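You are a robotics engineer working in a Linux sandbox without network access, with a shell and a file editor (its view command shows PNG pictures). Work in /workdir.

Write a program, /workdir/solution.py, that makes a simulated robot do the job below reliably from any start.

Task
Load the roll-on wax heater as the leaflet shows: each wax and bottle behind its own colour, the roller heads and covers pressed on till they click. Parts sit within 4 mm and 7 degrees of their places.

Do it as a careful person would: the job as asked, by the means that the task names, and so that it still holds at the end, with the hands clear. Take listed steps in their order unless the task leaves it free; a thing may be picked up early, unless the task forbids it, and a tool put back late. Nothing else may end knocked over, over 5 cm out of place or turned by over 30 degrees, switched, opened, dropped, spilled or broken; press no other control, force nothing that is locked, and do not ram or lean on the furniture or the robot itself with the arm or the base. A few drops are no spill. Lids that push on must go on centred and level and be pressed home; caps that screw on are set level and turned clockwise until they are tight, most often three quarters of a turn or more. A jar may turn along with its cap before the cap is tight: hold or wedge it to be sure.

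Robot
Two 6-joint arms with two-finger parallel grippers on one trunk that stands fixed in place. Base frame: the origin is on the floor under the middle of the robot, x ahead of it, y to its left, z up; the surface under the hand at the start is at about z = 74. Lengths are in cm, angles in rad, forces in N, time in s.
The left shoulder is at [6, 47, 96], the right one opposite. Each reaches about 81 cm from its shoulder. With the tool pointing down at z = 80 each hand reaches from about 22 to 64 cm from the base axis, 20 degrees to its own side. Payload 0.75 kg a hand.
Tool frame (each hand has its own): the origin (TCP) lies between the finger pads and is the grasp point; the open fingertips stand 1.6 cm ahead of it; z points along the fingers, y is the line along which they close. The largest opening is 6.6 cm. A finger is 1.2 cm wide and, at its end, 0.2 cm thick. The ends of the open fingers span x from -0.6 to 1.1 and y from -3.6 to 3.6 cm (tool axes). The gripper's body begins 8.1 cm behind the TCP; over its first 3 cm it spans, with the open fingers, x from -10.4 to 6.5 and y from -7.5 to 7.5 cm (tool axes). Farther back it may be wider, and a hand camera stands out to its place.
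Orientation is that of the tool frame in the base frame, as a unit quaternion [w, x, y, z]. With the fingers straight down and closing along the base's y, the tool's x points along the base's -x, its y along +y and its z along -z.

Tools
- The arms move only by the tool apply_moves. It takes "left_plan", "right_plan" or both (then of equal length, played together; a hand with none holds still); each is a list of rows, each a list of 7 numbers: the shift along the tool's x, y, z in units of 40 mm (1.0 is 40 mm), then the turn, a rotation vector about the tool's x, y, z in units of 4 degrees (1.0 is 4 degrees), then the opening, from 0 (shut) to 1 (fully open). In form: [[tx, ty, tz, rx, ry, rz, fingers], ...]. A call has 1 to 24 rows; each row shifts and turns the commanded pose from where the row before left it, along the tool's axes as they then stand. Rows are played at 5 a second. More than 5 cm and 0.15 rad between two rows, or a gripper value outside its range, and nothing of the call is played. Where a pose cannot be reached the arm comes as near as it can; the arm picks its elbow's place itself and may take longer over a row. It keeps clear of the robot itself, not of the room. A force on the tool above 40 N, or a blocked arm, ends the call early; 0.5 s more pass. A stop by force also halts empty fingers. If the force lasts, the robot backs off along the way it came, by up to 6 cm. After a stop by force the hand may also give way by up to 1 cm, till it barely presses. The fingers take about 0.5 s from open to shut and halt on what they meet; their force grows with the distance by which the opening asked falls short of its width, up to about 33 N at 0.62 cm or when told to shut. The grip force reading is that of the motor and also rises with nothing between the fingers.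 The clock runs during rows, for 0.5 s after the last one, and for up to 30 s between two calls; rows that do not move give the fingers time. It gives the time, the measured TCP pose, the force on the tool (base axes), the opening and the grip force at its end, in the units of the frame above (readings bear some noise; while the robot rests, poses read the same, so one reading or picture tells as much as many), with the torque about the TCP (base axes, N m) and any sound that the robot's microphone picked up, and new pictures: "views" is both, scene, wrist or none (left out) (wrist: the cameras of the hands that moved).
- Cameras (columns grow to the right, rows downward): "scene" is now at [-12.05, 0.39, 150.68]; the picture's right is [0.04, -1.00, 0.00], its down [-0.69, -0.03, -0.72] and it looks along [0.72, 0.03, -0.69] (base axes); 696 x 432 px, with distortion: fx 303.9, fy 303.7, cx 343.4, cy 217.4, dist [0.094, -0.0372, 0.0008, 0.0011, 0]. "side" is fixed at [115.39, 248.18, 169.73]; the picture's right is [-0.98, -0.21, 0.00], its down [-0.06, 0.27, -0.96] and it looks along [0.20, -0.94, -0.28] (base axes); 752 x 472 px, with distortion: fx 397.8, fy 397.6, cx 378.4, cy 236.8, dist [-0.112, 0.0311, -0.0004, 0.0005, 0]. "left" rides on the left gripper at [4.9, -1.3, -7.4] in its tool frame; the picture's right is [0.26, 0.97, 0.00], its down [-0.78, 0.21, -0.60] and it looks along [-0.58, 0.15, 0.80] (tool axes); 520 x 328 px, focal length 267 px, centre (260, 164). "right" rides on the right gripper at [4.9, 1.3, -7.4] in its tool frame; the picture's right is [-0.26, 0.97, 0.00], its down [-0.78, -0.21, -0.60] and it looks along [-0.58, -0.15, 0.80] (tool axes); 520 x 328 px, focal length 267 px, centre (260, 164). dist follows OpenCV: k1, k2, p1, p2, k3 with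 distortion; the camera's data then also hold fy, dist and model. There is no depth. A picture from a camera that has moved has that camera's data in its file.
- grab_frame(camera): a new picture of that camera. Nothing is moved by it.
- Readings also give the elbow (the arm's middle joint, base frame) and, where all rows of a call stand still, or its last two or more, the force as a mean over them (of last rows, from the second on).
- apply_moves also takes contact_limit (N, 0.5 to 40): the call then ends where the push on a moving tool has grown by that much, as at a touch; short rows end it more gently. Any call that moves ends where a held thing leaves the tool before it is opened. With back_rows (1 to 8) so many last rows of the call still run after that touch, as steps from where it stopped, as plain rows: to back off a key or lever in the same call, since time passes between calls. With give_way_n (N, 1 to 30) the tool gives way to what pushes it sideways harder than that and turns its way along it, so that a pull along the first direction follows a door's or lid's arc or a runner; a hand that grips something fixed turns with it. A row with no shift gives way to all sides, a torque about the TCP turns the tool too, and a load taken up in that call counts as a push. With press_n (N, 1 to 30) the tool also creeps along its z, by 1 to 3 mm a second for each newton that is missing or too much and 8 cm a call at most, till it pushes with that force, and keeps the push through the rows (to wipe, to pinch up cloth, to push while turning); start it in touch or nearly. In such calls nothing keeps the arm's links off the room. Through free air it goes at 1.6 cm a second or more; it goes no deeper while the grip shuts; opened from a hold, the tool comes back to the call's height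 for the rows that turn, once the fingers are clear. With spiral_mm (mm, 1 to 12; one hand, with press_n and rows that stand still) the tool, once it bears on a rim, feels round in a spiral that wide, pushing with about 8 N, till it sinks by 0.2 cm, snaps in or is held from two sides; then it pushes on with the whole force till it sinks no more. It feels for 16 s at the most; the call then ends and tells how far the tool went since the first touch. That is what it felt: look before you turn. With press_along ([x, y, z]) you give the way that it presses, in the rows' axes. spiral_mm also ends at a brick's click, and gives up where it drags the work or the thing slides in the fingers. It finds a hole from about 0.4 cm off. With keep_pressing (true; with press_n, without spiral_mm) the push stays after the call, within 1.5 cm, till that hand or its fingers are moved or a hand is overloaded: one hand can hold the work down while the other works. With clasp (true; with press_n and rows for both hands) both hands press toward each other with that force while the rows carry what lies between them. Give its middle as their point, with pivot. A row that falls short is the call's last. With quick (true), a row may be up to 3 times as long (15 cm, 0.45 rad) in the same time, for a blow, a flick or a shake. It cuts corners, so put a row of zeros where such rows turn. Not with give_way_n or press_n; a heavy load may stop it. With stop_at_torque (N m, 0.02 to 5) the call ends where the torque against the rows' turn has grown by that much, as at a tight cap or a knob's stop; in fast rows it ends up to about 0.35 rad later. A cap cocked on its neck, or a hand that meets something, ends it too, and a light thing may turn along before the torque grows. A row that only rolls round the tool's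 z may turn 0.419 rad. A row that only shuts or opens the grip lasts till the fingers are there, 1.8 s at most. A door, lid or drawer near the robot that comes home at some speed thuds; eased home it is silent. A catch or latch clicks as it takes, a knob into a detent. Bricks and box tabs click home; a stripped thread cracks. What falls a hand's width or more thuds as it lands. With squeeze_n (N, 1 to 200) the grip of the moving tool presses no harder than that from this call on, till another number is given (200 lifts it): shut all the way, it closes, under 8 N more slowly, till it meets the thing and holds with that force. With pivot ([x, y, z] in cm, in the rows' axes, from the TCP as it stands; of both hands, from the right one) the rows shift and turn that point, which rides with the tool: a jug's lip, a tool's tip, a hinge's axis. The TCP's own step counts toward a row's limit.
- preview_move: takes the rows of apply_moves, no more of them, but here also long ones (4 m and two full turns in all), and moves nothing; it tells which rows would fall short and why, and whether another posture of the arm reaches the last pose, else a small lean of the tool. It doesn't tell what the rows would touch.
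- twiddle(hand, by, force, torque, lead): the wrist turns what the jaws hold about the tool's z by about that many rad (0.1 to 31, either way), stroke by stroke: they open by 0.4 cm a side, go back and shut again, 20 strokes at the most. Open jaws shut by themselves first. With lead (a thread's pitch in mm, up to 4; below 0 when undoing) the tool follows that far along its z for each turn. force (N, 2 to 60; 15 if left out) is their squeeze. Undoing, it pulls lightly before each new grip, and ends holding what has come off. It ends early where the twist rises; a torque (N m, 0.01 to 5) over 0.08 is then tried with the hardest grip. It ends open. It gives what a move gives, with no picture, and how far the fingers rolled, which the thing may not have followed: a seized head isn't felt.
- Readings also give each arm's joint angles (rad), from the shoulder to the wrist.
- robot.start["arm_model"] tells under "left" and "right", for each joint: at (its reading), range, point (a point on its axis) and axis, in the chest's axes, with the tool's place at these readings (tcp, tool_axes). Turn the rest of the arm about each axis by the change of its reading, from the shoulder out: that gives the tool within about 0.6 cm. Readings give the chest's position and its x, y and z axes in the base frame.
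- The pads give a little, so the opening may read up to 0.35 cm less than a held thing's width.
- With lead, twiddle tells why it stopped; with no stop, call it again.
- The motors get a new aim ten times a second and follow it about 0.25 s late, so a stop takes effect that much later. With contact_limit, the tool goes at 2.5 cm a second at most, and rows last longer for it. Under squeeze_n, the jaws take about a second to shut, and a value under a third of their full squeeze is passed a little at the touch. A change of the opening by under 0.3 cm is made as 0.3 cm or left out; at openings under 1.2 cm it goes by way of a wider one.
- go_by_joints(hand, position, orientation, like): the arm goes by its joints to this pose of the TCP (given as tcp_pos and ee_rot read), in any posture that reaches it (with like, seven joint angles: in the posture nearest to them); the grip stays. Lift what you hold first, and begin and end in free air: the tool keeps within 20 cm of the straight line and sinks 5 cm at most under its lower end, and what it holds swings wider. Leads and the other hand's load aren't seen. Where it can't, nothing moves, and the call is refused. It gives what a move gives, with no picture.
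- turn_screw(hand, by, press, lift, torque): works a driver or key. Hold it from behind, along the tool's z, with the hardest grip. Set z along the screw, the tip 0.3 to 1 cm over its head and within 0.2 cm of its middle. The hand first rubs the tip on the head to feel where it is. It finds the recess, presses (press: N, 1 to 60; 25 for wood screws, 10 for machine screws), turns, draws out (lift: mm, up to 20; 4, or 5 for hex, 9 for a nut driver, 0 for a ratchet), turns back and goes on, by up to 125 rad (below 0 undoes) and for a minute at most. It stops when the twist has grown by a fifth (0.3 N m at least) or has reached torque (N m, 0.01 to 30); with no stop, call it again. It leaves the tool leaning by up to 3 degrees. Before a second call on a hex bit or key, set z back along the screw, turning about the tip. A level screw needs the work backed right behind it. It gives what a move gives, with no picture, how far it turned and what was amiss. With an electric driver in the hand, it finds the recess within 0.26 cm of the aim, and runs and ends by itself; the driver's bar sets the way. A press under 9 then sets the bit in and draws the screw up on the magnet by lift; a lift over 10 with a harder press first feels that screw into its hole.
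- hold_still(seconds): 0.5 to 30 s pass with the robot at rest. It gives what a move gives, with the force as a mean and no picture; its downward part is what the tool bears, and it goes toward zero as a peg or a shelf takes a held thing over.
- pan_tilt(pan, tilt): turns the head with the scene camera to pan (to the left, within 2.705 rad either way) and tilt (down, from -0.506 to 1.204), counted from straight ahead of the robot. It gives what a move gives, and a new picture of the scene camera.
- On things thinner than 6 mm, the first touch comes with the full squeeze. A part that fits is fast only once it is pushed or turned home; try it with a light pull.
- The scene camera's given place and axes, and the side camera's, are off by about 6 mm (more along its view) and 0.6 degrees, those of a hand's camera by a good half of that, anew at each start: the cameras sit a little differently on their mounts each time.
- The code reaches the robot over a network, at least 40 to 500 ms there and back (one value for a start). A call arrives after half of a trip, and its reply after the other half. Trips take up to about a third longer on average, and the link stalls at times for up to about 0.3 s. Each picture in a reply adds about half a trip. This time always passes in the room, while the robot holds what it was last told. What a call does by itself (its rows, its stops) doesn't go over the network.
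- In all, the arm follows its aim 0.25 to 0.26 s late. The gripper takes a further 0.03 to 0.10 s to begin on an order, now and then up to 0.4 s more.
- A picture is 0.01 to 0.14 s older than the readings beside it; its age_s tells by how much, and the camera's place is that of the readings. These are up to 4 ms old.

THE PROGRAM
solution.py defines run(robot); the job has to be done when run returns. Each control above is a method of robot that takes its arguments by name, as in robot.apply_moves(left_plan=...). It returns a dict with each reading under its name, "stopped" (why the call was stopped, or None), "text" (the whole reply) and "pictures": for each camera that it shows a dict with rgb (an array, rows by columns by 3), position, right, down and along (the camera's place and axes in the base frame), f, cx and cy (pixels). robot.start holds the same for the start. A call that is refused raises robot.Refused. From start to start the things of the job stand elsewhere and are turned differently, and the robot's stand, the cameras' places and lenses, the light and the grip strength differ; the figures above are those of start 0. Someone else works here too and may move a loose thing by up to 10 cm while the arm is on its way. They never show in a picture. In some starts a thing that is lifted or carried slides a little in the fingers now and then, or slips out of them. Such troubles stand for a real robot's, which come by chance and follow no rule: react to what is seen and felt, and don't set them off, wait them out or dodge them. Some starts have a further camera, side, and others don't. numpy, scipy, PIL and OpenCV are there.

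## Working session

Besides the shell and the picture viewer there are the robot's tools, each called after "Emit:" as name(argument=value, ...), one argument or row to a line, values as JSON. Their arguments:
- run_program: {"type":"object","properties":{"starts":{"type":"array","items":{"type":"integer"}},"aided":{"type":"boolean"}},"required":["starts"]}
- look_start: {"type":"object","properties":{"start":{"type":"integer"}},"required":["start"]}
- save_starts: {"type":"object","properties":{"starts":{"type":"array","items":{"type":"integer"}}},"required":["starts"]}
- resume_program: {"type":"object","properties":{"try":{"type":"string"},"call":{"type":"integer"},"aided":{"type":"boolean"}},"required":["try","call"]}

Start 0 reads:
time: 0.0
left_tcp_pos: [27.71, 7.85, 105.86]
left_ee_rot: [-0.005, 0.003, 1.0, 0.007]
left_force: [-0.4, 0.1, -0.6]
left_ft_torque: [0.01, 0.06, -0.01]
left_opening: 6.59
left_gripper_force: 0.1
left_joint angles: [1.063, 0.326, 0.0, 1.133, 0.002, 1.7, 1.058]
left_elbow: [13.4, 33.7, 122.5]
right_tcp_pos: [31.81, -15.3, 104.38]
right_ee_rot: [-0.004, -0.002, 1.0, -0.006]
right_force: [0.2, -1.0, 0.0]
right_ft_torque: [0.0, -0.04, -0.01]
right_opening: 6.59
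right_gripper_force: 0.0
right_joint angles: [0.888, 0.178, 0.0, 1.396, 0.0, 1.581, 0.885]
right_elbow: [12.98, -38.3, 124.5]
chest position: [0.0, -0.0, 95.99]
chest axes: [[1.0, -0.0002, 0.0], [0.0002, 1.0, 0.0], [0.0, 0.0, 1.0]]
head pan, tilt: [0.044, 0.764]
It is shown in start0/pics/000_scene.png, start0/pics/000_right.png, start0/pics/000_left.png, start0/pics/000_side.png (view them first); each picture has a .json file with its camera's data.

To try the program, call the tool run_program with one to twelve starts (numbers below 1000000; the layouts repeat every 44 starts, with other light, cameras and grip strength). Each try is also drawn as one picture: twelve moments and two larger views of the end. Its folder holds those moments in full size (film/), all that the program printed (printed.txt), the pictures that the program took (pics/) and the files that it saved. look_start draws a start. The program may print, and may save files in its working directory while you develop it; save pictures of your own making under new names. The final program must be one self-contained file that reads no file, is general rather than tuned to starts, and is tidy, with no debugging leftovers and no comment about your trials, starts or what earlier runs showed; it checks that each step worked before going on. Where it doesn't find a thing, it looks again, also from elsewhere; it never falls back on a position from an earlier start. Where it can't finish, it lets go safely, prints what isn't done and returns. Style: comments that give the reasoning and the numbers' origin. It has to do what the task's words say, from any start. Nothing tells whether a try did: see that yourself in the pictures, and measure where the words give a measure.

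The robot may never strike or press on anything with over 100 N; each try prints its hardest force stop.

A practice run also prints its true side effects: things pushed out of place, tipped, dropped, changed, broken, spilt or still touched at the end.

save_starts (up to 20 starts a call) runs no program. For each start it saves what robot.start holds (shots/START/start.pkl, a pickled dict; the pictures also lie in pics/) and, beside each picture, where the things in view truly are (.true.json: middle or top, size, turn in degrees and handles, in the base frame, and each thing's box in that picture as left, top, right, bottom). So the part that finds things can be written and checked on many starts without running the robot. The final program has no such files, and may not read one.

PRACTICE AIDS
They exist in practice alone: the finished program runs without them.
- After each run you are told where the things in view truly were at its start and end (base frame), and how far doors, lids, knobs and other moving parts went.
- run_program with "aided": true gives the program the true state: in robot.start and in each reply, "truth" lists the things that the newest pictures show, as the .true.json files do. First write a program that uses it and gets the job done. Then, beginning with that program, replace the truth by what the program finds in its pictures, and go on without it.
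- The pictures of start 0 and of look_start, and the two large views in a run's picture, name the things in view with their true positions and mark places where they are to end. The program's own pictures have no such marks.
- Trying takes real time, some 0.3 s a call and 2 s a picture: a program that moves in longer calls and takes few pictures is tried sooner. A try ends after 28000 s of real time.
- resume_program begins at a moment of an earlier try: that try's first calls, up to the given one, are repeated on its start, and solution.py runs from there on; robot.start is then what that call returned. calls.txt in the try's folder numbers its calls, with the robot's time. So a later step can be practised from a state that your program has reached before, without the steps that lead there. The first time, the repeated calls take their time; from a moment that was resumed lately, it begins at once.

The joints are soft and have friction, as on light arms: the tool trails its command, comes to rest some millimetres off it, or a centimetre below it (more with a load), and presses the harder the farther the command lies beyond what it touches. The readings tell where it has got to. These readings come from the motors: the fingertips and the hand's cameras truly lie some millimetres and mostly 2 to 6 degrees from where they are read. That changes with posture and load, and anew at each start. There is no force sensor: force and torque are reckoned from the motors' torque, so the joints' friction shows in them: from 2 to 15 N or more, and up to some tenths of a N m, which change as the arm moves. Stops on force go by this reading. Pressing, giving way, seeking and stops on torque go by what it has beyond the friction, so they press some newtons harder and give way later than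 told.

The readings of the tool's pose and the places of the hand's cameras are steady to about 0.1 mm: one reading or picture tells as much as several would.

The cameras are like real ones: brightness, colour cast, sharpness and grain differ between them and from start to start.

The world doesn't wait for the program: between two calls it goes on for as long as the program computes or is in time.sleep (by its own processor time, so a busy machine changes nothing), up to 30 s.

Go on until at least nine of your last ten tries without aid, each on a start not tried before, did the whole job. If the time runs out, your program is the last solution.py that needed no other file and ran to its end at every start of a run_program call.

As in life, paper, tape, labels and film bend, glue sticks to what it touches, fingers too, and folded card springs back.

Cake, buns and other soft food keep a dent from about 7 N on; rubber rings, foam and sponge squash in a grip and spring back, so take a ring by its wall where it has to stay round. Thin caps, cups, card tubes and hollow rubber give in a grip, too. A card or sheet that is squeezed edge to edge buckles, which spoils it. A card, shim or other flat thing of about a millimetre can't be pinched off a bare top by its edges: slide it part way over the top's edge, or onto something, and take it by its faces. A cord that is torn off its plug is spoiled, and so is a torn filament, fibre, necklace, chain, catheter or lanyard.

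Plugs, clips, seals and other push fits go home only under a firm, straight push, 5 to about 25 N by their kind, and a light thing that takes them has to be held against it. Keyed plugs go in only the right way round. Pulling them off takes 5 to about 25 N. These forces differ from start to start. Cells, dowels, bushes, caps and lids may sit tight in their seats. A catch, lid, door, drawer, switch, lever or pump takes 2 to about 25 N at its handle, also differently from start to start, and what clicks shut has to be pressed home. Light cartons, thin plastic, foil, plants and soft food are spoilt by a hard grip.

```bash
cd /workdir; ls -laR . | head -50; cat start0/pics/*.json; nproc; free -g; python3 -c "import cv2, scipy, numpy; print(cv2.__version__, scipy.__version__, numpy.__version__)"
```

```text
.:
total 16
drwxr-xr-x  4 agent agent 4096 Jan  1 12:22 .
drwxr-xr-x 22 root  root  4096 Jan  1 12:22 ..
drwxr-xr-x  2 agent agent 4096 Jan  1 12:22 pics
drwxr-xr-x  3 agent agent 4096 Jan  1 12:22 start0

./pics:
total 8
drwxr-xr-x 2 agent agent 4096 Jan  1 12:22 .
drwxr-xr-x 4 agent agent 4096 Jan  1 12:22 ..

./start0:
total 12
drwxr-xr-x 3 agent agent 4096 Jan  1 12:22 .
drwxr-xr-x 4 agent agent 4096 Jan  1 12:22 ..
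drwxr-xr-x 2 agent agent 4096 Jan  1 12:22 pics

./start0/pics:
total 1572
drwxr-xr-x 2 agent agent   4096 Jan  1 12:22 .
drwxr-xr-x 3 agent agent   4096 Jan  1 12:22 ..
-rw-r--r-- 1 agent agent    194 Jan  1  1970 000_left.json
-rw-r--r-- 1 agent agent 289500 Jan  1  1970 000_left.png
-rw-r--r-- 1 agent agent    196 Jan  1  1970 000_right.json
-rw-r--r-- 1 agent agent 234302 Jan  1  1970 000_right.png
-rw-r--r-- 1 agent agent    271 Jan  1  1970 000_scene.json
-rw-r--r-- 1 agent agent 457291 Jan  1  1970 000_scene.png
-rw-r--r-- 1 agent agent    275 Jan  1  1970 000_side.json
-rw-r--r-- 1 agent agent 594589 Jan  1  1970 000_side.png
{"position": [22.93, 6.56, 113.36], "right": [-0.2504, 0.968, 0.0162], "down": [0.7835, 0.1928, 0.5907], "along": [0.5687, 0.1606, -0.8067], "f": 267.0, "cx": 260.0, "cy": 164.0, "age_s": 0.029}{"position": [26.93, -13.89, 111.67], "right": [0.253, 0.9674, -0.014], "down": [0.7821, -0.196, 0.5915], "along": [0.5694, -0.1606, -0.8062], "f": 267.0, "cx": 260.0, "cy": 164.0, "age_s": 0.037}{"position": [-12.05, 0.39, 150.68], "right": [0.0443, -0.999, 0.0], "down": [-0.6909, -0.0306, -0.7223], "along": [0.7216, 0.032, -0.6915], "f": 303.9, "cx": 343.4, "cy": 217.4, "fy": 303.7, "dist": [0.094, -0.0372, 0.0008, 0.0011, 0], "model": "radial", "age_s": 0.015}{"position": [115.39, 248.18, 169.73], "right": [-0.9778, -0.2095, 0.0], "down": [-0.0587, 0.2739, -0.96], "along": [0.2011, -0.9387, -0.2801], "f": 397.8, "cx": 378.4, "cy": 236.8, "fy": 397.6, "dist": [-0.112, 0.0311, -0.0004, 0.0005, 0], "model": "radial", "age_s": 0.086}2
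               total        used        free      shared  buff/cache   available
Mem:               3           0           3           0           0           3
Swap:              0           0           0
4.12.0 1.16.1 2.3.5
```

View /workdir/start0/pics/000_scene.png

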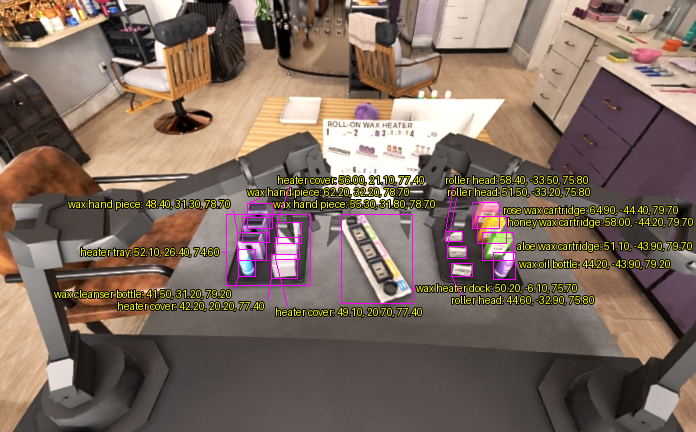

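View /workdir/start0/pics/000_right.png

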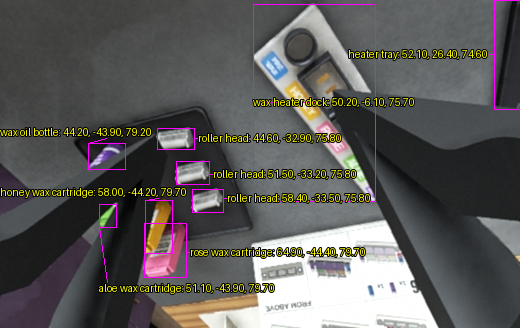

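View /workdir/start0/pics/000_left.png

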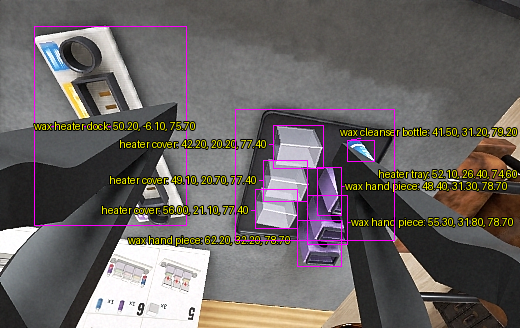

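View /workdir/start0/pics/000_side.png

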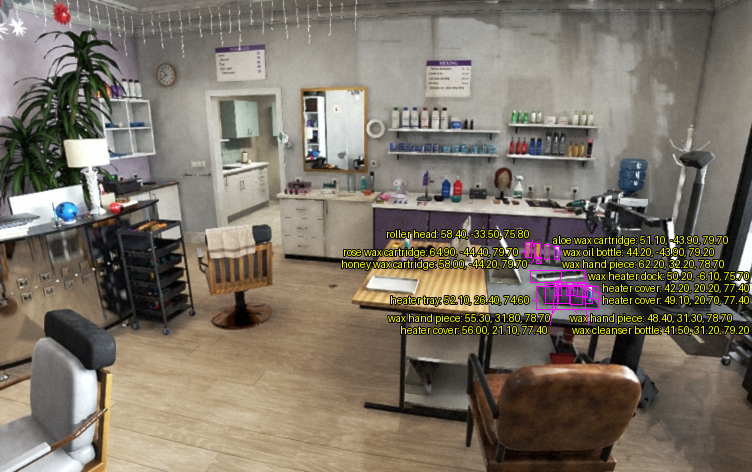

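Emit:
save_starts(
  starts=[0,1,2,3,4,5,6,7,8,9,10,11,12,13,14,15,16,17,18,19],
)

```text
shots/0: start.pkl, pics/000_scene.true.json, pics/000_right.true.json, pics/000_left.true.json, pics/000_side.true.json
shots/1: start.pkl, pics/000_scene.true.json, pics/000_right.true.json, pics/000_left.true.json, pics/000_side.true.json
shots/2: start.pkl, pics/000_scene.true.json, pics/000_right.true.json, pics/000_left.true.json, pics/000_side.true.json
shots/3: start.pkl, pics/000_scene.true.json, pics/000_right.true.json, pics/000_left.true.json, pics/000_side.true.json
shots/4: start.pkl, pics/000_scene.true.json, pics/000_right.true.json, pics/000_left.true.json, pics/000_side.true.json
shots/5: start.pkl, pics/000_scene.true.json, pics/000_right.true.json, pics/000_left.true.json, pics/000_side.true.json
shots/6: start.pkl, pics/000_scene.true.json, pics/000_right.true.json, pics/000_left.true.json, pics/000_side.true.json
shots/7: start.pkl, pics/000_scene.true.json, pics/000_right.true.json, pics/000_left.true.json, pics/000_side.true.json
shots/8: start.pkl, pics/000_scene.true.json, pics/000_right.true.json, pics/000_left.true.json, pics/000_side.true.json
shots/9: start.pkl, pics/000_scene.true.json, pics/000_right.true.json, pics/000_left.true.json, pics/000_side.true.json
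shots/10: start.pkl, pics/000_scene.true.json, pics/000_right.true.json, pics/000_left.true.json, pics/000_side.true.json
shots/11: start.pkl, pics/000_scene.true.json, pics/000_right.true.json, pics/000_left.true.json, pics/000_side.true.json
shots/12: start.pkl, pics/000_scene.true.json, pics/000_right.true.json, pics/000_left.true.json, pics/000_side.true.json
shots/13: start.pkl, pics/000_scene.true.json, pics/000_right.true.json, pics/000_left.true.json, pics/000_side.true.json
shots/14: start.pkl, pics/000_scene.true.json, pics/000_right.true.json, pics/000_left.true.json, pics/000_side.true.json
shots/15: start.pkl, pics/000_scene.true.json, pics/000_right.true.json, pics/000_left.true.json, pics/000_side.true.json
shots/16: start.pkl, pics/000_scene.true.json, pics/000_right.true.json, pics/000_left.true.json, pics/000_side.true.json
shots/17: start.pkl, pics/000_scene.true.json, pics/000_right.true.json, pics/000_left.true.json, pics/000_side.true.json
shots/18: start.pkl, pics/000_scene.true.json, pics/000_right.true.json, pics/000_left.true.json, pics/000_side.true.json
shots/19: start.pkl, pics/000_scene.true.json, pics/000_right.true.json, pics/000_left.true.json, pics/000_side.true.json
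```

```bash
cd /workdir; ls shots/0 shots/0/pics; cat shots/0/pics/000_scene.true.json; echo; python3 -c "
import pickle
d=pickle.load(open('shots/0/start.pkl','rb'))
for k,v in d.items():
    if k=='pictures':
        for c,p in v.items(): print(c,{a:(b.shape if hasattr(b,'shape') and a=='rgb' else b) for a,b in p.items()})
    else: print(k,repr(v))
"
```

```text
shots/0:
pics
start.pkl

shots/0/pics:
000_left.json
000_left.png
000_left.true.json
000_right.json
000_right.png
000_right.true.json
000_scene.json
000_scene.png
000_scene.true.json
000_side.json
000_side.png
000_side.true.json
{"time_s": 0.0, "things": [{"name": "wax heater dock", "centre": [50.2, -6.1, 75.7], "size": [34.5, 9.8, 3.4], "yaw": 23.0, "tilt": 0, "foot_top_z": [74.0, 77.4], "box": [341, 214, 412, 303]}, {"name": "wax hand piece", "centre": [48.4, 31.3, 78.7], "size": [6.4, 3.8, 8.5], "yaw": -90.0, "tilt": 0, "foot_top_z": [74.4, 82.9], "box": [237, 232, 266, 260]}, {"name": "honey wax cartridge", "centre": [58.0, -44.2, 79.7], "size": [5.0, 2.4, 10.6], "yaw": -87.0, "tilt": 0, "foot_top_z": [74.4, 85.0], "box": [477, 216, 506, 243]}, {"name": "wax hand piece", "centre": [55.3, 31.8, 78.7], "size": [6.4, 3.8, 8.5], "yaw": -87.0, "tilt": 0, "foot_top_z": [74.4, 82.9], "box": [242, 217, 269, 242]}, {"name": "rose wax cartridge", "centre": [64.9, -44.4, 79.7], "size": [5.0, 2.4, 10.6], "yaw": -91.0, "tilt": 0, "foot_top_z": [74.4, 85.0], "box": [472, 202, 499, 228]}, {"name": "wax hand piece", "centre": [62.2, 32.2, 78.7], "size": [6.4, 3.8, 8.5], "yaw": -84.0, "tilt": 0, "foot_top_z": [74.4, 82.9], "box": [247, 203, 272, 228]}, {"name": "aloe wax cartridge", "centre": [51.1, -43.9, 79.7], "size": [5.0, 2.4, 10.6], "yaw": -95.0, "tilt": 0, "foot_top_z": [74.4, 85.0], "box": [482, 232, 513, 260]},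 {"name": "wax cleanser bottle", "centre": [41.5, 31.2, 79.2], "size": [3.2, 3.2, 9.5], "yaw": -96.0, "tilt": 0, "foot_top_z": [74.4, 83.9], "box": [238, 249, 255, 276]}, {"name": "wax oil bottle", "centre": [44.2, -43.9, 79.2], "size": [3.2, 3.2, 9.5], "yaw": -82.0, "tilt": 0, "foot_top_z": [74.4, 83.9], "box": [493, 252, 515, 279]}, {"name": "roller head", "centre": [44.6, -32.9, 75.8], "size": [5.0, 2.4, 2.8], "yaw": -97.0, "tilt": 0, "foot_top_z": [74.4, 77.2], "box": [451, 263, 472, 276]}, {"name": "heater cover", "centre": [42.2, 20.2, 77.4], "size": [6.4, 3.8, 5.9], "yaw": -82.0, "tilt": 0, "foot_top_z": [74.4, 80.3], "box": [271, 254, 297, 278]}, {"name": "roller head", "centre": [51.5, -33.2, 75.8], "size": [5.0, 2.4, 2.8], "yaw": -91.0, "tilt": 0, "foot_top_z": [74.4, 77.2], "box": [447, 246, 466, 258]}, {"name": "heater cover", "centre": [49.1, 20.7, 77.4], "size": [6.4, 3.8, 5.9], "yaw": -87.0, "tilt": 0, "foot_top_z": [74.4, 80.3], "box": [275, 237, 299, 259]}, {"name": "roller head", "centre": [58.4, -33.5, 75.8], "size": [5.0, 2.4, 2.8], "yaw": -85.0, "tilt": 0, "foot_top_z": [74.4, 77.2], "box": [445, 231, 462, 241]}, {"name": "heater cover", "centre": [56.0, 21.1, 77.4], "size": [6.4, 3.8, 5.9], "yaw": -92.0, "tilt": 0, "foot_top_z": [74.4, 80.3], "box": [277, 222, 301, 243]}, {"name": "heater tray", "centre": [52.1, 26.4, 74.6], "size": [23.0, 29.0, 1.2], "yaw": -86.0, "tilt": 0, "foot_top_z": [74.0, 75.2], "box": [226, 214, 310, 285]}]}
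stopped None
text 'time: 0.0\nleft_tcp_pos: [27.71, 7.85, 105.86]\nleft_ee_rot: [-0.005, 0.003, 1.0, 0.007]\nleft_force: [-0.4, 0.1, -0.6]\nleft_ft_torque: [0.01, 0.06, -0.01]\nleft_opening: 6.59\nleft_gripper_force: 0.1\nleft_joint angles: [1.063, 0.326, 0.0, 1.133, 0.002, 1.7, 1.058]\nleft_elbow: [13.4, 33.7, 122.5]\nright_tcp_pos: [31.81, -15.3, 104.38]\nright_ee_rot: [-0.004, -0.002, 1.0, -0.006]\nright_force: [0.2, -1.0, 0.0]\nright_ft_torque: [0.0, -0.04, -0.01]\nright_opening: 6.59\nright_gripper_force: 0.0\nright_joint angles: [0.888, 0.178, 0.0, 1.396, 0.0, 1.581, 0.885]\nright_elbow: [12.98, -38.3, 124.5]\nchest position: [0.0, -0.0, 95.99]\nchest axes: [[1.0, -0.0002, 0.0], [0.0002, 1.0, 0.0], [0.0, 0.0, 1.0]]\nhead pan, tilt: [0.044, 0.764]'
time 0.0
left_tcp_pos [27.71, 7.85, 105.86]
left_ee_rot [-0.005, 0.003, 1.0, 0.007]
left_force [-0.4, 0.1, -0.6]
left_ft_torque [0.01, 0.06, -0.01]
left_opening 6.59
left_gripper_force 0.1
left_joint angles [1.063, 0.326, 0.0, 1.133, 0.002, 1.7, 1.058]
left_elbow [13.4, 33.7, 122.5]
right_tcp_pos [31.81, -15.3, 104.38]
right_ee_rot [-0.004, -0.002, 1.0, -0.006]
right_force [0.2, -1.0, 0.0]
right_ft_torque [0.0, -0.04, -0.01]
right_opening 6.59
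right_gripper_force 0.0
right_joint angles [0.888, 0.178, 0.0, 1.396, 0.0, 1.581, 0.885]
right_elbow [12.98, -38.3, 124.5]
chest position [0.0, -0.0, 95.99]
chest axes [[1.0, -0.0002, 0.0], [0.0002, 1.0, 0.0], [0.0, 0.0, 1.0]]
head pan, tilt [0.044, 0.764]
scene {'position': array([-12.05,   0.39, 150.68]), 'right': array([ 0.0443, -0.999 ,  0.    ]), 'down': array([-0.6909, -0.0306, -0.7223]), 'along': array([ 0.7216,  0.032 , -0.6915]), 'f': 303.9, 'cx': 343.4, 'cy': 217.4, 'fy': 303.7, 'dist': array([ 0.094 , -0.0372,  0.0008,  0.0011,  0.    ]), 'model': 'radial', 'age_s': 0.015, 'rgb': (432, 696, 3)}
right {'position': array([ 26.93, -13.89, 111.67]), 'right': array([ 0.253 ,  0.9674, -0.014 ]), 'down': array([ 0.7821, -0.196 ,  0.5915]), 'along': array([ 0.5694, -0.1606, -0.8062]), 'f': 267.0, 'cx': 260.0, 'cy': 164.0, 'age_s': 0.037, 'rgb': (328, 520, 3)}
left {'position': array([ 22.93,   6.56, 113.36]), 'right': array([-0.2504,  0.968 ,  0.0162]), 'down': array([0.7835, 0.1928, 0.5907]), 'along': array([ 0.5687,  0.1606, -0.8067]), 'f': 267.0, 'cx': 260.0, 'cy': 164.0, 'age_s': 0.029, 'rgb': (328, 520, 3)}
side {'position': array([115.39, 248.18, 169.73]), 'right': array([-0.9778, -0.2095,  0.    ]), 'down': array([-0.0587,  0.2739, -0.96  ]), 'along': array([ 0.2011, -0.9387, -0.2801]), 'f': 397.8, 'cx': 378.4, 'cy': 236.8, 'fy': 397.6, 'dist': array([-0.112 ,  0.0311, -0.0004,  0.0005,  0.    ]), 'model': 'radial', 'age_s': 0.086, 'rgb': (472, 752, 3)}
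arm_model {'left': {'at': [1.06343, 0.32673, 0.00017, 1.1322, 0.00244, 1.6996, 1.05784], 'range': [[-3.05433, 3.05433], [-1.81514, 1.22173], [0.0, 0.0], [0.03491, 3.10669], [-3.05433, 3.05433], [-1.8326, 2.19911], [-3.05433, 3.05433]], 'point': [[6.0, 47.0, -4.8], [6.0, 47.0, 0.0], [6.0, 47.0, 0.0], [13.42, 33.65, 26.5], [23.08, 16.28, 28.73], [27.91, 7.6, 29.85], [27.8, 7.74, 19.38]], 'axis': [[0.0, 0.0, -1.0], [0.874, 0.4859, 0.0], [0.0, 0.0, 0.0], [0.874, 0.4859, 0.0], [-0.4829, 0.8685, -0.1117], [0.8741, 0.4857, -0.0025], [0.0104, -0.0135, 0.9999]], 'slides': [False, False, False, False, False, False, False], 'tcp': [27.71, 7.87, 9.88], 'tool_axes': [[-0.9999, 0.005, 0.0097], [0.0052, 0.9999, 0.0135], [-0.0096, 0.0135, -0.9999]]}, 'right': {'at': [0.88837, 0.1782, 0.0, 1.39661, -0.00087, 1.58197, 0.88401], 'range': [[-3.05433, 3.05433], [-1.81514, 1.22173], [0.0, 0.0], [0.03491, 3.10669], [-3.05433, 3.05433], [-1.8326, 2.19911], [-3.05433, 3.05433]], 'point': [[6.0, -47.0, -4.81], [6.0, -47.0, 0.0], [6.0, -47.0, 0.0], [13.05, -38.32, 28.47], [25.67, -22.8, 28.39], [31.97, -15.04, 28.35], [31.88, -15.17, 17.87]], 'axis': [[0.0, 0.0, 1.0], [-0.776, 0.6307, 0.0], [0.0, 0.0, 0.0], [-0.776, 0.6307, 0.0], [0.6307, 0.776, -0.0041], [-0.776, 0.6307, -0.0008], [-0.009, -0.0124, -0.9999]], 'slides': [False, False, False, False, False, False, False], 'tcp': [31.8, -15.29, 8.37], 'tool_axes': [[-1.0, -0.0034, 0.0082], [-0.0035, 0.9999, -0.0124], [-0.0082, -0.0124, -0.9999]]}}
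```

Emit:
save_starts(
  starts=[20,21,22,23,24,25,26,27,28,29,30,31,32,33,34,35,36,37,38,39],
)

```text
shots/20: start.pkl, pics/000_scene.true.json, pics/000_right.true.json, pics/000_left.true.json, pics/000_side.true.json
shots/21: start.pkl, pics/000_scene.true.json, pics/000_right.true.json, pics/000_left.true.json, pics/000_side.true.json
shots/22: start.pkl, pics/000_scene.true.json, pics/000_right.true.json, pics/000_left.true.json, pics/000_side.true.json
shots/23: start.pkl, pics/000_scene.true.json, pics/000_right.true.json, pics/000_left.true.json, pics/000_side.true.json
shots/24: start.pkl, pics/000_scene.true.json, pics/000_right.true.json, pics/000_left.true.json, pics/000_side.true.json
shots/25: start.pkl, pics/000_scene.true.json, pics/000_right.true.json, pics/000_left.true.json, pics/000_side.true.json
shots/26: start.pkl, pics/000_scene.true.json, pics/000_right.true.json, pics/000_left.true.json, pics/000_side.true.json
shots/27: start.pkl, pics/000_scene.true.json, pics/000_right.true.json, pics/000_left.true.json, pics/000_side.true.json
shots/28: start.pkl, pics/000_scene.true.json, pics/000_right.true.json, pics/000_left.true.json, pics/000_side.true.json
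shots/29: start.pkl, pics/000_scene.true.json, pics/000_right.true.json, pics/000_left.true.json, pics/000_side.true.json
shots/30: start.pkl, pics/000_scene.true.json, pics/000_right.true.json, pics/000_left.true.json, pics/000_side.true.json
shots/31: start.pkl, pics/000_scene.true.json, pics/000_right.true.json, pics/000_left.true.json, pics/000_side.true.json
shots/32: start.pkl, pics/000_scene.true.json, pics/000_right.true.json, pics/000_left.true.json, pics/000_side.true.json
shots/33: start.pkl, pics/000_scene.true.json, pics/000_right.true.json, pics/000_left.true.json, pics/000_side.true.json
shots/34: start.pkl, pics/000_scene.true.json, pics/000_right.true.json, pics/000_left.true.json, pics/000_side.true.json
shots/35: start.pkl, pics/000_scene.true.json, pics/000_right.true.json, pics/000_left.true.json, pics/000_side.true.json
shots/36: start.pkl, pics/000_scene.true.json, pics/000_right.true.json, pics/000_left.true.json, pics/000_side.true.json
shots/37: start.pkl, pics/000_scene.true.json, pics/000_right.true.json, pics/000_left.true.json, pics/000_side.true.json
shots/38: start.pkl, pics/000_scene.true.json, pics/000_right.true.json, pics/000_left.true.json, pics/000_side.true.json
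shots/39: start.pkl, pics/000_scene.true.json, pics/000_right.true.json, pics/000_left.true.json, pics/000_side.true.json
```

```bash
cd /workdir; mkdir -p tmp; cat > tmp/mont.py <<'E'
import pickle,cv2,numpy as np,sys
ims=[]
for s in range(int(sys.argv[1]),int(sys.argv[2])):
    d=pickle.load(open(f'shots/{s}/start.pkl','rb'))
    im=d['pictures']['scene']['rgb'][:,:,::-1].copy()
    cv2.putText(im,str(s),(5,25),0,1,(0,255,255),2)
    ims.append(im)
rows=[np.hstack(ims[i:i+2]) for i in range(0,len(ims),2)]
cv2.imwrite('tmp/m.png',np.vstack(rows))
E
python3 tmp/mont.py 0 6; python3 -c "
import cv2
im=cv2.imread('shots/0/pics/000_scene.png')[90:320,200:540]
cv2.imwrite('tmp/a.png',cv2.resize(im,None,fx=4,fy=4,interpolation=cv2.INTER_CUBIC))"
python3 - <<'E'
import json
for s in range(40):
    t=json.load(open(f'shots/{s}/pics/000_scene.true.json'))['things']
    print(s,[(x['name'][:14],x['centre'],x['yaw']) for x in t if 'dock' in x['name'] or 'tray' in x['name']],len(t))
E
```

```text
0 [('wax heater doc', [50.2, -6.1, 75.7], 23.0), ('heater tray', [52.1, 26.4, 74.6], -86.0)] 16
1 [('wax heater doc', [49.6, -5.2, 75.7], 80.0), ('wax tray', [54.5, -38.5, 74.6], -90.0)] 16
2 [('wax heater doc', [53.3, 3.8, 75.7], 167.0)] 15
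3 [('wax heater doc', [48.7, -1.7, 75.7], 113.0), ('heater tray', [52.4, 31.3, 74.6], -87.0)] 16
4 [('wax heater doc', [55.0, 2.8, 75.7], 66.0), ('wax tray', [54.2, -28.2, 74.6], -89.0)] 16
5 [('wax heater doc', [53.7, -0.2, 75.7], -141.0)] 15
6 [('wax heater doc', [50.3, 3.1, 75.7], -102.0), ('wax tray', [54.5, -28.5, 74.6], -90.0)] 16
7 [('wax heater doc', [51.1, 8.6, 75.7], -165.0), ('wax tray', [54.5, -28.5, 74.6], -90.0)] 16
8 [('wax heater doc', [53.2, -0.3, 75.7], -132.0), ('heater tray', [52.6, 31.2, 74.6], -84.0)] 16
9 [('wax heater doc', [50.2, 3.1, 75.7], 155.0), ('heater tray', [54.5, 36.5, 74.6], -90.0)] 16
10 [('wax heater doc', [54.3, 6.7, 75.7], -164.0), ('heater tray', [56.3, 36.7, 74.6], -89.0)] 16
11 [('wax heater doc', [56.2, 6.8, 75.7], -30.0), ('wax tray', [59.5, -23.5, 74.6], -90.0)] 16
12 [('wax heater doc', [51.3, -7.0, 75.7], -21.0), ('heater tray', [54.5, 26.5, 74.6], -90.0)] 16
13 [('wax heater doc', [53.7, -0.2, 75.7], -105.0), ('heater tray', [59.5, 31.5, 74.6], -90.0)] 16
14 [('wax heater doc', [54.3, 14.2, 75.7], -99.0), ('wax tray', [54.5, -18.5, 74.6], -90.0)] 16
15 [('wax heater doc', [51.3, 4.1, 75.7], 46.0), ('heater tray', [49.7, 36.7, 74.6], -86.0)] 16
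16 [('wax heater doc', [53.8, 3.7, 75.7], -62.0), ('heater tray', [50.5, 36.5, 74.6], -88.0)] 16
17 [('wax heater doc', [53.4, 1.9, 75.7], -148.0), ('wax tray', [57.9, -33.8, 74.6], -87.0)] 16
18 [('wax heater doc', [54.0, 0.9, 75.7], 143.0), ('heater tray', [59.5, 36.5, 74.6], -90.0)] 16
19 [('wax heater doc', [50.2, -5.4, 75.7], 128.0), ('wax tray', [54.5, -38.5, 74.6], -90.0)] 16
20 [('wax heater doc', [51.5, -7.5, 75.7], 160.0), ('heater tray', [52.1, 26.5, 74.6], -89.0)] 16
21 [('wax heater doc', [50.5, 4.4, 75.7], 74.0), ('wax tray', [52.8, -28.1, 74.6], -89.0)] 16
22 [('wax heater doc', [50.1, 3.7, 75.7], 130.0), ('heater tray', [54.5, 36.5, 74.6], -90.0)] 16
23 [('wax heater doc', [49.2, 3.7, 75.7], 27.0), ('heater tray', [54.5, 31.5, 74.6], -90.0)] 16
24 [('wax heater doc', [50.5, -6.4, 75.7], -93.0), ('heater tray', [52.6, 27.0, 74.6], -95.0)] 16
25 [('wax heater doc', [54.7, 3.6, 75.7], 164.0)] 15
26 [('wax heater doc', [52.3, 14.0, 75.7], -71.0), ('wax tray', [54.6, -18.4, 74.6], -90.0)] 16
27 [('wax heater doc', [53.7, 2.2, 75.7], -54.0), ('wax tray', [54.5, -28.5, 74.6], -90.0)] 16
28 [('wax heater doc', [53.2, -3.7, 75.7], 139.0), ('wax tray', [54.5, -38.5, 74.6], -90.0)] 16
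29 [('wax heater doc', [49.1, 3.4, 75.7], 142.0), ('heater tray', [54.5, 36.5, 74.6], -90.0)] 16
30 [('wax heater doc', [53.3, 0.8, 75.7], -140.0), ('wax tray', [54.6, -32.7, 74.6], -99.0)] 16
31 [('wax heater doc', [56.0, 3.8, 75.7], -85.0), ('heater tray', [59.8, 36.6, 74.6], -92.0)] 16
32 [('wax heater doc', [50.4, 10.6, 75.7], -163.0), ('heater tray', [54.3, 46.6, 74.6], -85.0)] 16
33 [('wax heater doc', [54.6, 4.5, 75.7], -90.0), ('heater tray', [60.1, 36.8, 74.6], -90.0)] 16
34 [('wax heater doc', [51.9, 17.1, 75.7], -42.0), ('wax tray', [49.5, -18.1, 74.6], -93.0)] 16
35 [('wax heater doc', [48.8, 0.5, 75.7], 161.0), ('heater tray', [54.5, 36.5, 74.6], -90.0)] 16
36 [('wax heater doc', [54.1, -0.2, 75.7], 126.0), ('heater tray', [52.8, 31.7, 74.6], -92.0)] 16
37 [('wax heater doc', [50.8, 2.5, 75.7], -136.0), ('heater tray', [51.1, 31.7, 74.6], -88.0)] 16
38 [('wax heater doc', [56.0, 9.9, 75.7], -107.0), ('heater tray', [57.2, 41.8, 74.6], -90.0)] 16
39 [('wax heater doc', [49.9, 4.6, 75.7], 104.0), ('heater tray', [54.5, 36.5, 74.6], -90.0)] 16
```

View /workdir/tmp/m.png

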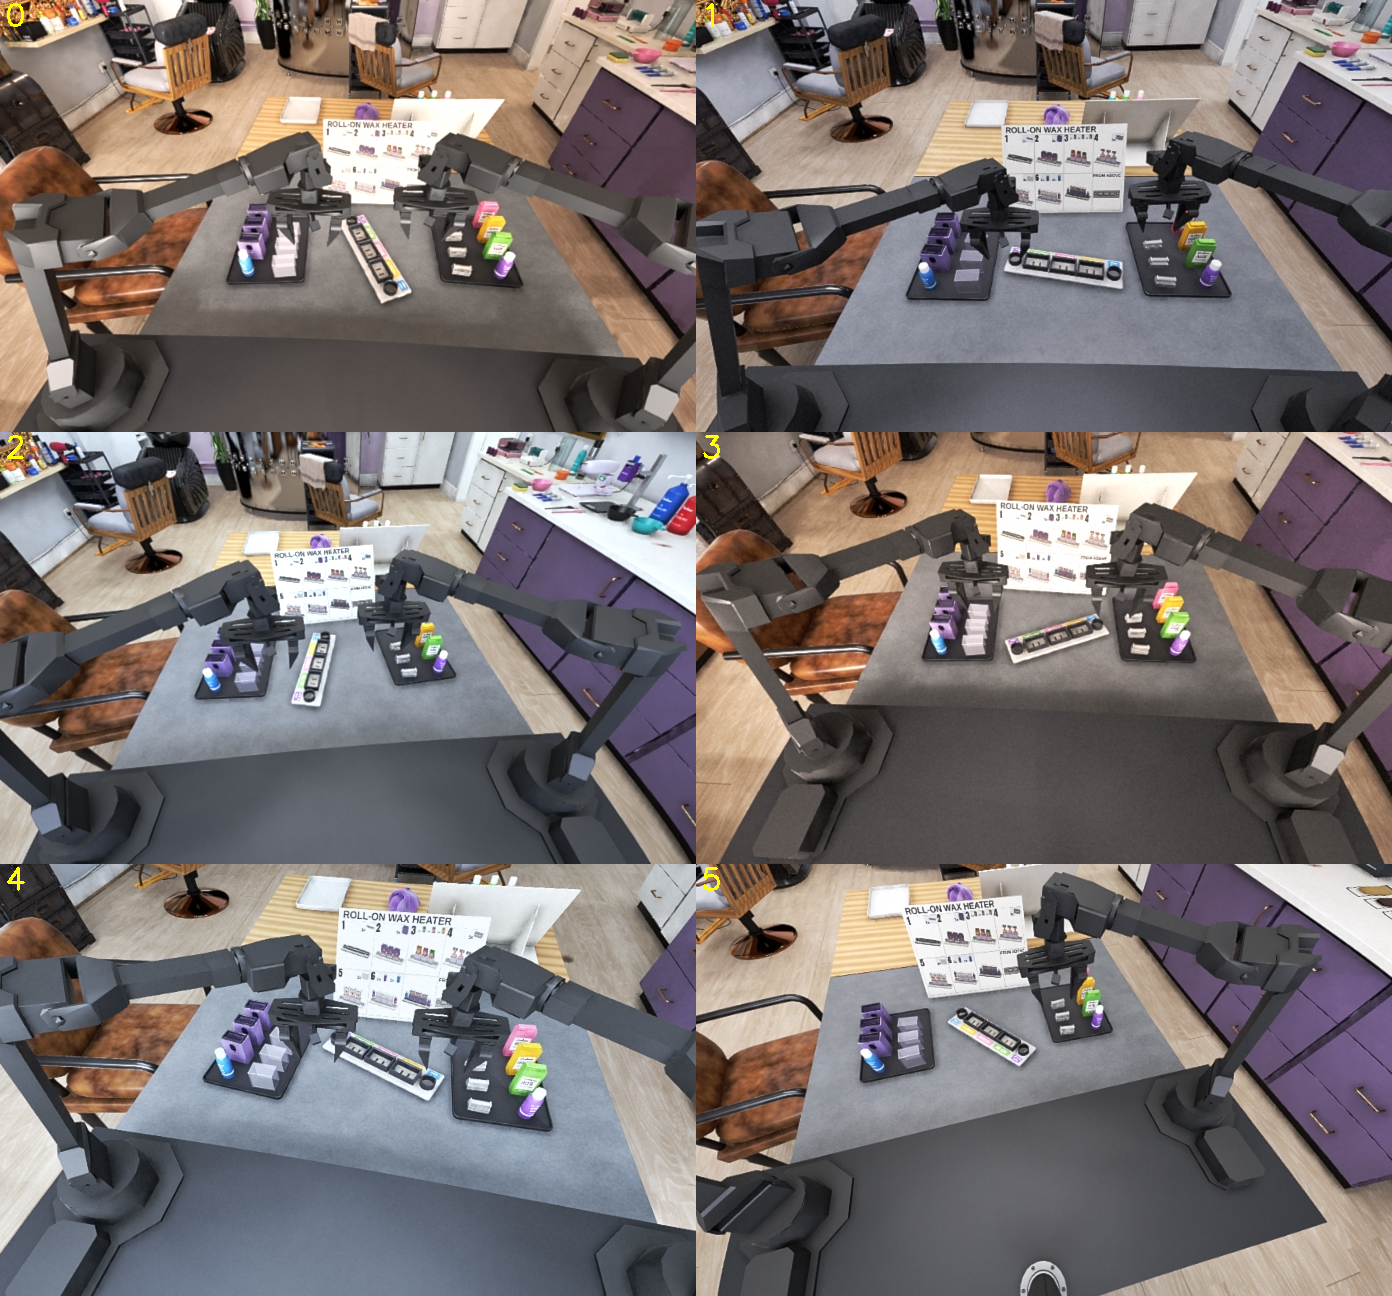

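View /workdir/tmp/a.png

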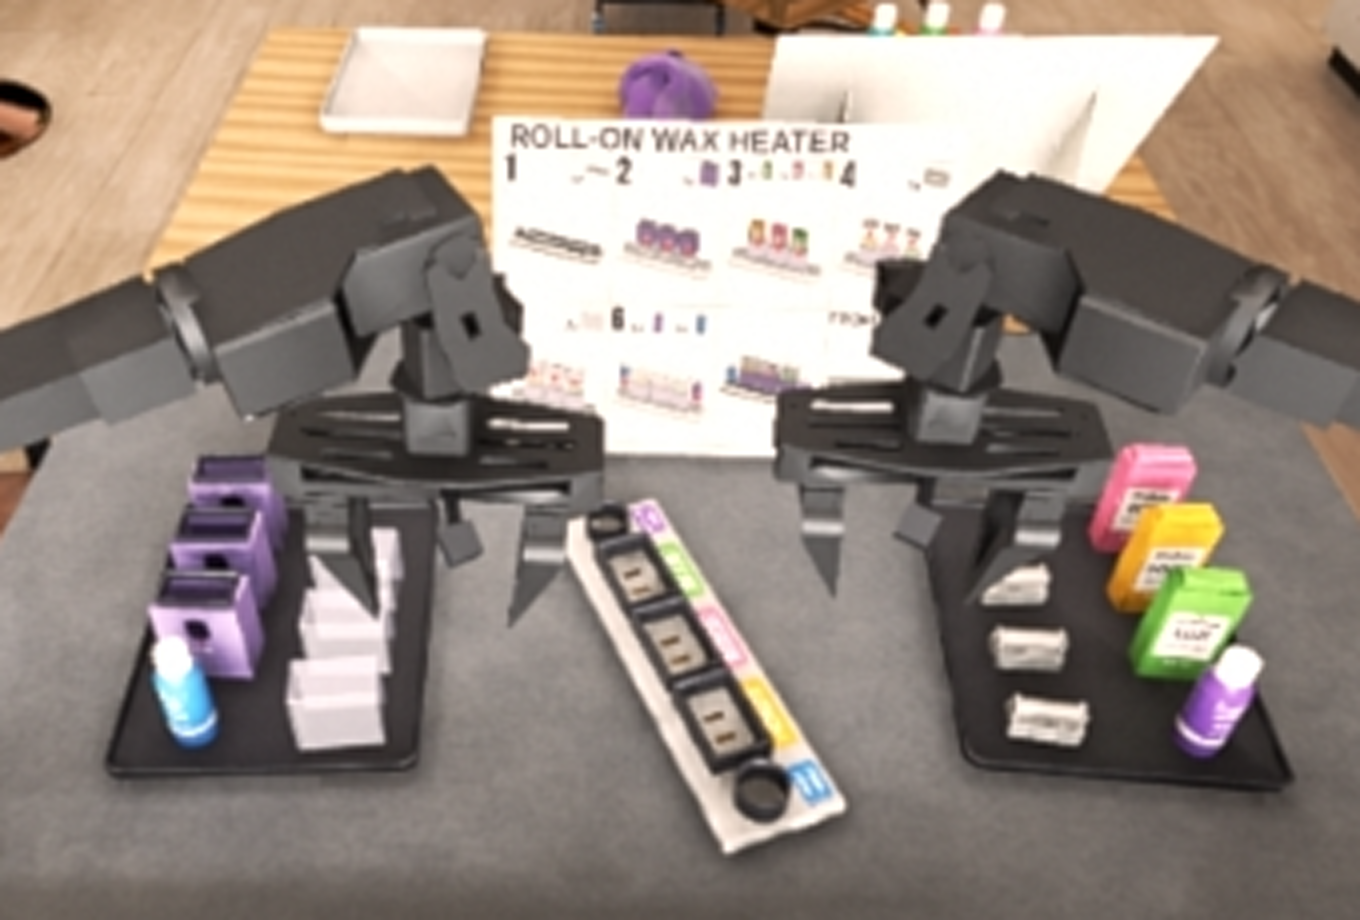

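```bash
cd /workdir; cat > tmp/lib0.py <<'E'
import numpy as np, pickle
from scipy.spatial.transform import Rotation as Rot
DOWN=np.array([[-1,0,0],[0,1,0],[0,0,-1.]])
def q2R(q): return Rot.from_quat([q[1],q[2],q[3],q[0]]).as_matrix()
def Rz(a): return Rot.from_euler('z',a,degrees=True).as_matrix()
def Ry(a): return Rot.from_euler('y',a,degrees=True).as_matrix()
def Rx(a): return Rot.from_euler('x',a,degrees=True).as_matrix()
class Bot:
    def __init__(s,robot):
        s.r=robot; s.last=robot.start; s.op={'left':1.,'right':1.}; s.log=[]
        s.cmd={h:s.pose(h) for h in s.op}
    def pose(s,h): return np.array(s.last[h+'_tcp_pos']),q2R(s.last[h+'_ee_rot'])
    def rows(s,h,p0,R0,p,R,step=3.,astep=.12,n=None):
        rv=Rot.from_matrix(R0.T@R).as_rotvec()
        n=n or max(1,int(np.ceil(max(np.linalg.norm(p-p0)/step,np.linalg.norm(rv)/astep))))
        out=[];Rc=R0
        for i in range(n):
            out.append([*(Rc.T@(p-p0)/n/4),*(np.degrees(rv/n)/4),s.op[h]]); Rc=Rc@Rot.from_rotvec(rv/n).as_matrix()
        return [[float(v) for v in r] for r in out]
    def go(s,h,p,R,views=None,frm='cmd',step=3.,**kw):
        p=np.array(p,float)
        p0,R0=s.cmd[h] if frm=='cmd' else s.pose(h)
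        rows=s.rows(h,p0,R0,p,R,step)
        while rows:
            k=dict(kw)
            if len(rows)<=24 and views: k['views']=views
            s.last=s.r.apply_moves(**{h+'_plan':rows[:24]},**k); rows=rows[24:]
        s.cmd[h]=(p,R)
        pm,Rm=s.pose(h)
        print(h,'aim',p.round(2),'err',(pm-p).round(2),np.degrees(Rot.from_matrix(Rm@R.T).as_rotvec()).round(2),'F',s.last[h+'_force'],s.last['stopped'],'t',s.last['time'])
        s.log.append(s.last)
        return s.last
    def save(s): pickle.dump(s.log,open('log.pkl','wb'))
E
cat tmp/lib0.py > solution.py; cat >> solution.py <<'E'
def run(robot):
    b=Bot(robot)
    h='right'
    r=b.go(h,[50,-10,100],Ry(-35)@DOWN,views='wrist'); print(r['text'])
    b.go(h,[60,-10,99],Ry(-35)@DOWN,views='wrist')
    for y in (-14,-6,2):
        for z in (101,93):
            b.go(h,[67,y,z],Ry(-35)@DOWN,views='wrist')
    b.go(h,[45,-6,95],DOWN,views='wrist')
    b.go(h,[45,-6,88],Rz(23)@DOWN,views='wrist')
    b.go(h,[48,-6,86],Rz(23)@Ry(20)@DOWN,views='wrist')
    b.go(h,[48,-6,86],Rz(113)@DOWN,views='wrist')
    b.go(h,[45,-33,95],DOWN,views='wrist')
    b.go(h,[44,-33,83],DOWN,views='wrist')
    b.go(h,[44,-33,80],DOWN,views='wrist')
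    b.go(h,[44,-33,95],DOWN)
    b.go(h,[51,-44,89],DOWN,views='wrist')
    h='left'
    b.go(h,[42,20,95],DOWN,views='wrist')
    b.go(h,[42,20,85],DOWN,views='wrist')
    b.go(h,[42,20,92],DOWN)
    b.go(h,[48,31,88],DOWN,views='both')
    b.save()
E
```

```text
(no output)
```

Emit:
run_program(
  starts=[0],
  aided=true,
)

```text
start 0: the program ran to its end; ended at 40 s after 21 calls; force stops 3, the hardest at 82 N; side effects: none; picture: runs/003_start0/film.png
truly, at the start (base frame, cm): wax heater dock middle [50.2, -6.1, 75.7], turned 23.0 degrees; wax hand piece middle [48.4, 31.3, 78.7], turned -90.0 degrees; honey wax cartridge middle [58.0, -44.2, 79.7], turned -87.0 degrees; wax hand piece middle [55.3, 31.8, 78.7], turned -87.0 degrees; rose wax cartridge middle [64.9, -44.4, 79.7], turned -91.0 degrees; wax hand piece middle [62.2, 32.2, 78.7], turned -84.0 degrees; aloe wax cartridge middle [51.1, -43.9, 79.7], turned -95.0 degrees; wax cleanser bottle middle [41.5, 31.2, 79.2], turned -96.0 degrees; wax oil bottle middle [44.2, -43.9, 79.2], turned -82.0 degrees; roller head middle [44.6, -32.9, 75.8], turned -97.0 degrees; heater cover middle [42.2, 20.2, 77.4], turned -82.0 degrees; roller head middle [51.5, -33.2, 75.8], turned -91.0 degrees; heater cover middle [49.1, 20.7, 77.4], turned -87.0 degrees; roller head middle [58.4, -33.5, 75.8], turned -85.0 degrees; heater cover middle [56.0, 21.1, 77.4], turned -92.0 degrees; heater tray middle [52.1, 26.4, 74.6], turned -86.0 degrees
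truly, at the end (base frame, cm): wax heater dock middle [46.7, -12.5, 75.7], turned 33.0 degrees; wax hand piece middle [48.4, 31.3, 78.7], turned -90.0 degrees; honey wax cartridge middle [58.0, -44.2, 79.7], turned -87.0 degrees; wax hand piece middle [55.3, 31.8, 78.7], turned -87.0 degrees; rose wax cartridge middle [64.9, -44.4, 79.7], turned -91.0 degrees; wax hand piece middle [62.2, 32.2, 78.7], turned -84.0 degrees; aloe wax cartridge middle [51.1, -43.9, 79.7], turned -95.0 degrees; wax cleanser bottle middle [41.5, 31.2, 79.2], turned -96.0 degrees; wax oil bottle middle [44.2, -43.9, 79.2], turned -82.0 degrees; roller head middle [44.6, -32.9, 75.8], turned -97.0 degrees; heater cover middle [42.2, 20.2, 77.4], turned -82.0 degrees; roller head middle [51.5, -33.2, 75.8], turned -91.0 degrees; heater cover middle [49.1, 20.7, 77.4], turned -87.0 degrees; roller head middle [58.4, -33.5, 75.8], turned -85.0 degrees; heater cover middle [56.0, 21.1, 77.4], turned -92.0 degrees; heater tray middle [52.1, 26.4, 74.6], turned -86.0 degrees
]
right aim [ 60. -10.  99.] err [ 0.01 -0.16  0.09] [-0.11  0.34 -0.03] F [-4.4, -5.2, -1.2] None t 3.7
right aim [ 67. -14. 101.] err [-4.92  2.65 -1.41] [ 0.14  0.2  -0.07] F [-2.5, -2.7, -0.4] None t 4.7
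right aim [ 67. -14.  93.] err [-5.03  2.67 -3.02] [-0.69  1.65 -0.1 ] F [7.1, 5.8, -0.1] None t 6.3
right aim [ 67.  -6. 101.] err [-5.21 -2.47 -6.97] [-0.03  0.31  0.11] F [-0.4, -1.2, 0.5] None t 7.5
right aim [67. -6. 93.] err [-5.37 -2.49 -7.66] [-0.29  0.92 -0.21] F [4.2, 4.2, 0.1] None t 9.0
right aim [ 67.   2. 101.] err [ -5.31  -8.52 -12.78] [0.18 0.2  0.18] F [-2.3, -1.2, 1.4] None t 10.3
right aim [67.  2. 93.] err [ -5.21  -8.38 -12.14] [ 0.69 -0.02  0.1 ] F [-0.9, 0.6, 0.6] None t 11.8
right aim [45. -6. 95.] err [ -5.07  -8.59 -13.4 ] [-0.34  0.34  0.  ] F [2.6, 3.7, -2.5] None t 14.2
right aim [45. -6. 88.] err [-4.86 -8.28 -9.03] [ 0.79 -0.42 -9.45] F [-1.1, -0.7, 3.0] stopped in row 4 (right hand): the force on the tool passed its limit at 40 N (the readings are from after the stop); the commanded pose is now the measured one t 15.9
right aim [48. -6. 86.] err [-5.28 -8.31 -8.73] [ 1.31 -0.5  -8.98] F [-5.1, -1.5, 2.1] None t 17.4
right aim [48. -6. 86.] err [-5.1  -7.01 -8.23] [  2.84  -0.91 -12.93] F [7.0, 12.2, 4.8] None t 21.0
right aim [ 45. -33.  95.] err [-9.4  -7.72 -9.54] [ 1.38 -0.34 -9.4 ] F [3.7, 1.0, -1.9] None t 25.3
right aim [ 44. -33.  83.] err [-8.93 -7.5  -7.23] [  1.61  -1.26 -10.44] F [-2.9, 1.2, 2.4] stopped in row 5 (right hand): the force on the tool passed its limit at 82 N (the readings are from after the stop); the commanded pose is now the measured one t 27.4
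right aim [ 44. -33.  80.] err [-8.86 -7.55 -4.23] [  1.38  -1.38 -11.48] F [-1.4, 0.0, 5.6] stopped in row 1 (right hand): the force on the tool passed its limit at 54 N (the readings are from after the stop); the commanded pose is now the measured one t 28.6
right aim [ 44. -33.  95.] err [-9.54 -7.91 -5.12] [  1.15  -0.34 -11.02] F [0.3, 0.5, -1.2] None t 30.4
right aim [ 51. -44.  89.] err [-11.63  -8.72  -4.45] [  1.72  -1.15 -11.13] F [-2.7, 0.3, 2.0] None t 32.2
left aim [42. 20. 95.] err [-0.01  0.01  0.55] [-0.23 -0.23  0.11] F [0.6, -0.6, 1.9] None t 34.6
left aim [42. 20. 85.] err [ 0.17 -0.21  0.64] [-0.34 -0.23  0.11] F [1.0, -0.2, 0.0] None t 36.2
left aim [42. 20. 92.] err [-0.22  0.07 -1.01] [0.46 1.15 0.11] F [0.5, 0.5, -2.6] None t 37.6
left aim [48. 31. 88.] err [-0.04 -0.24  0.42] [-0.57  0.    0.23] F [-0.9, -0.1, 1.6] None t 39.3
```

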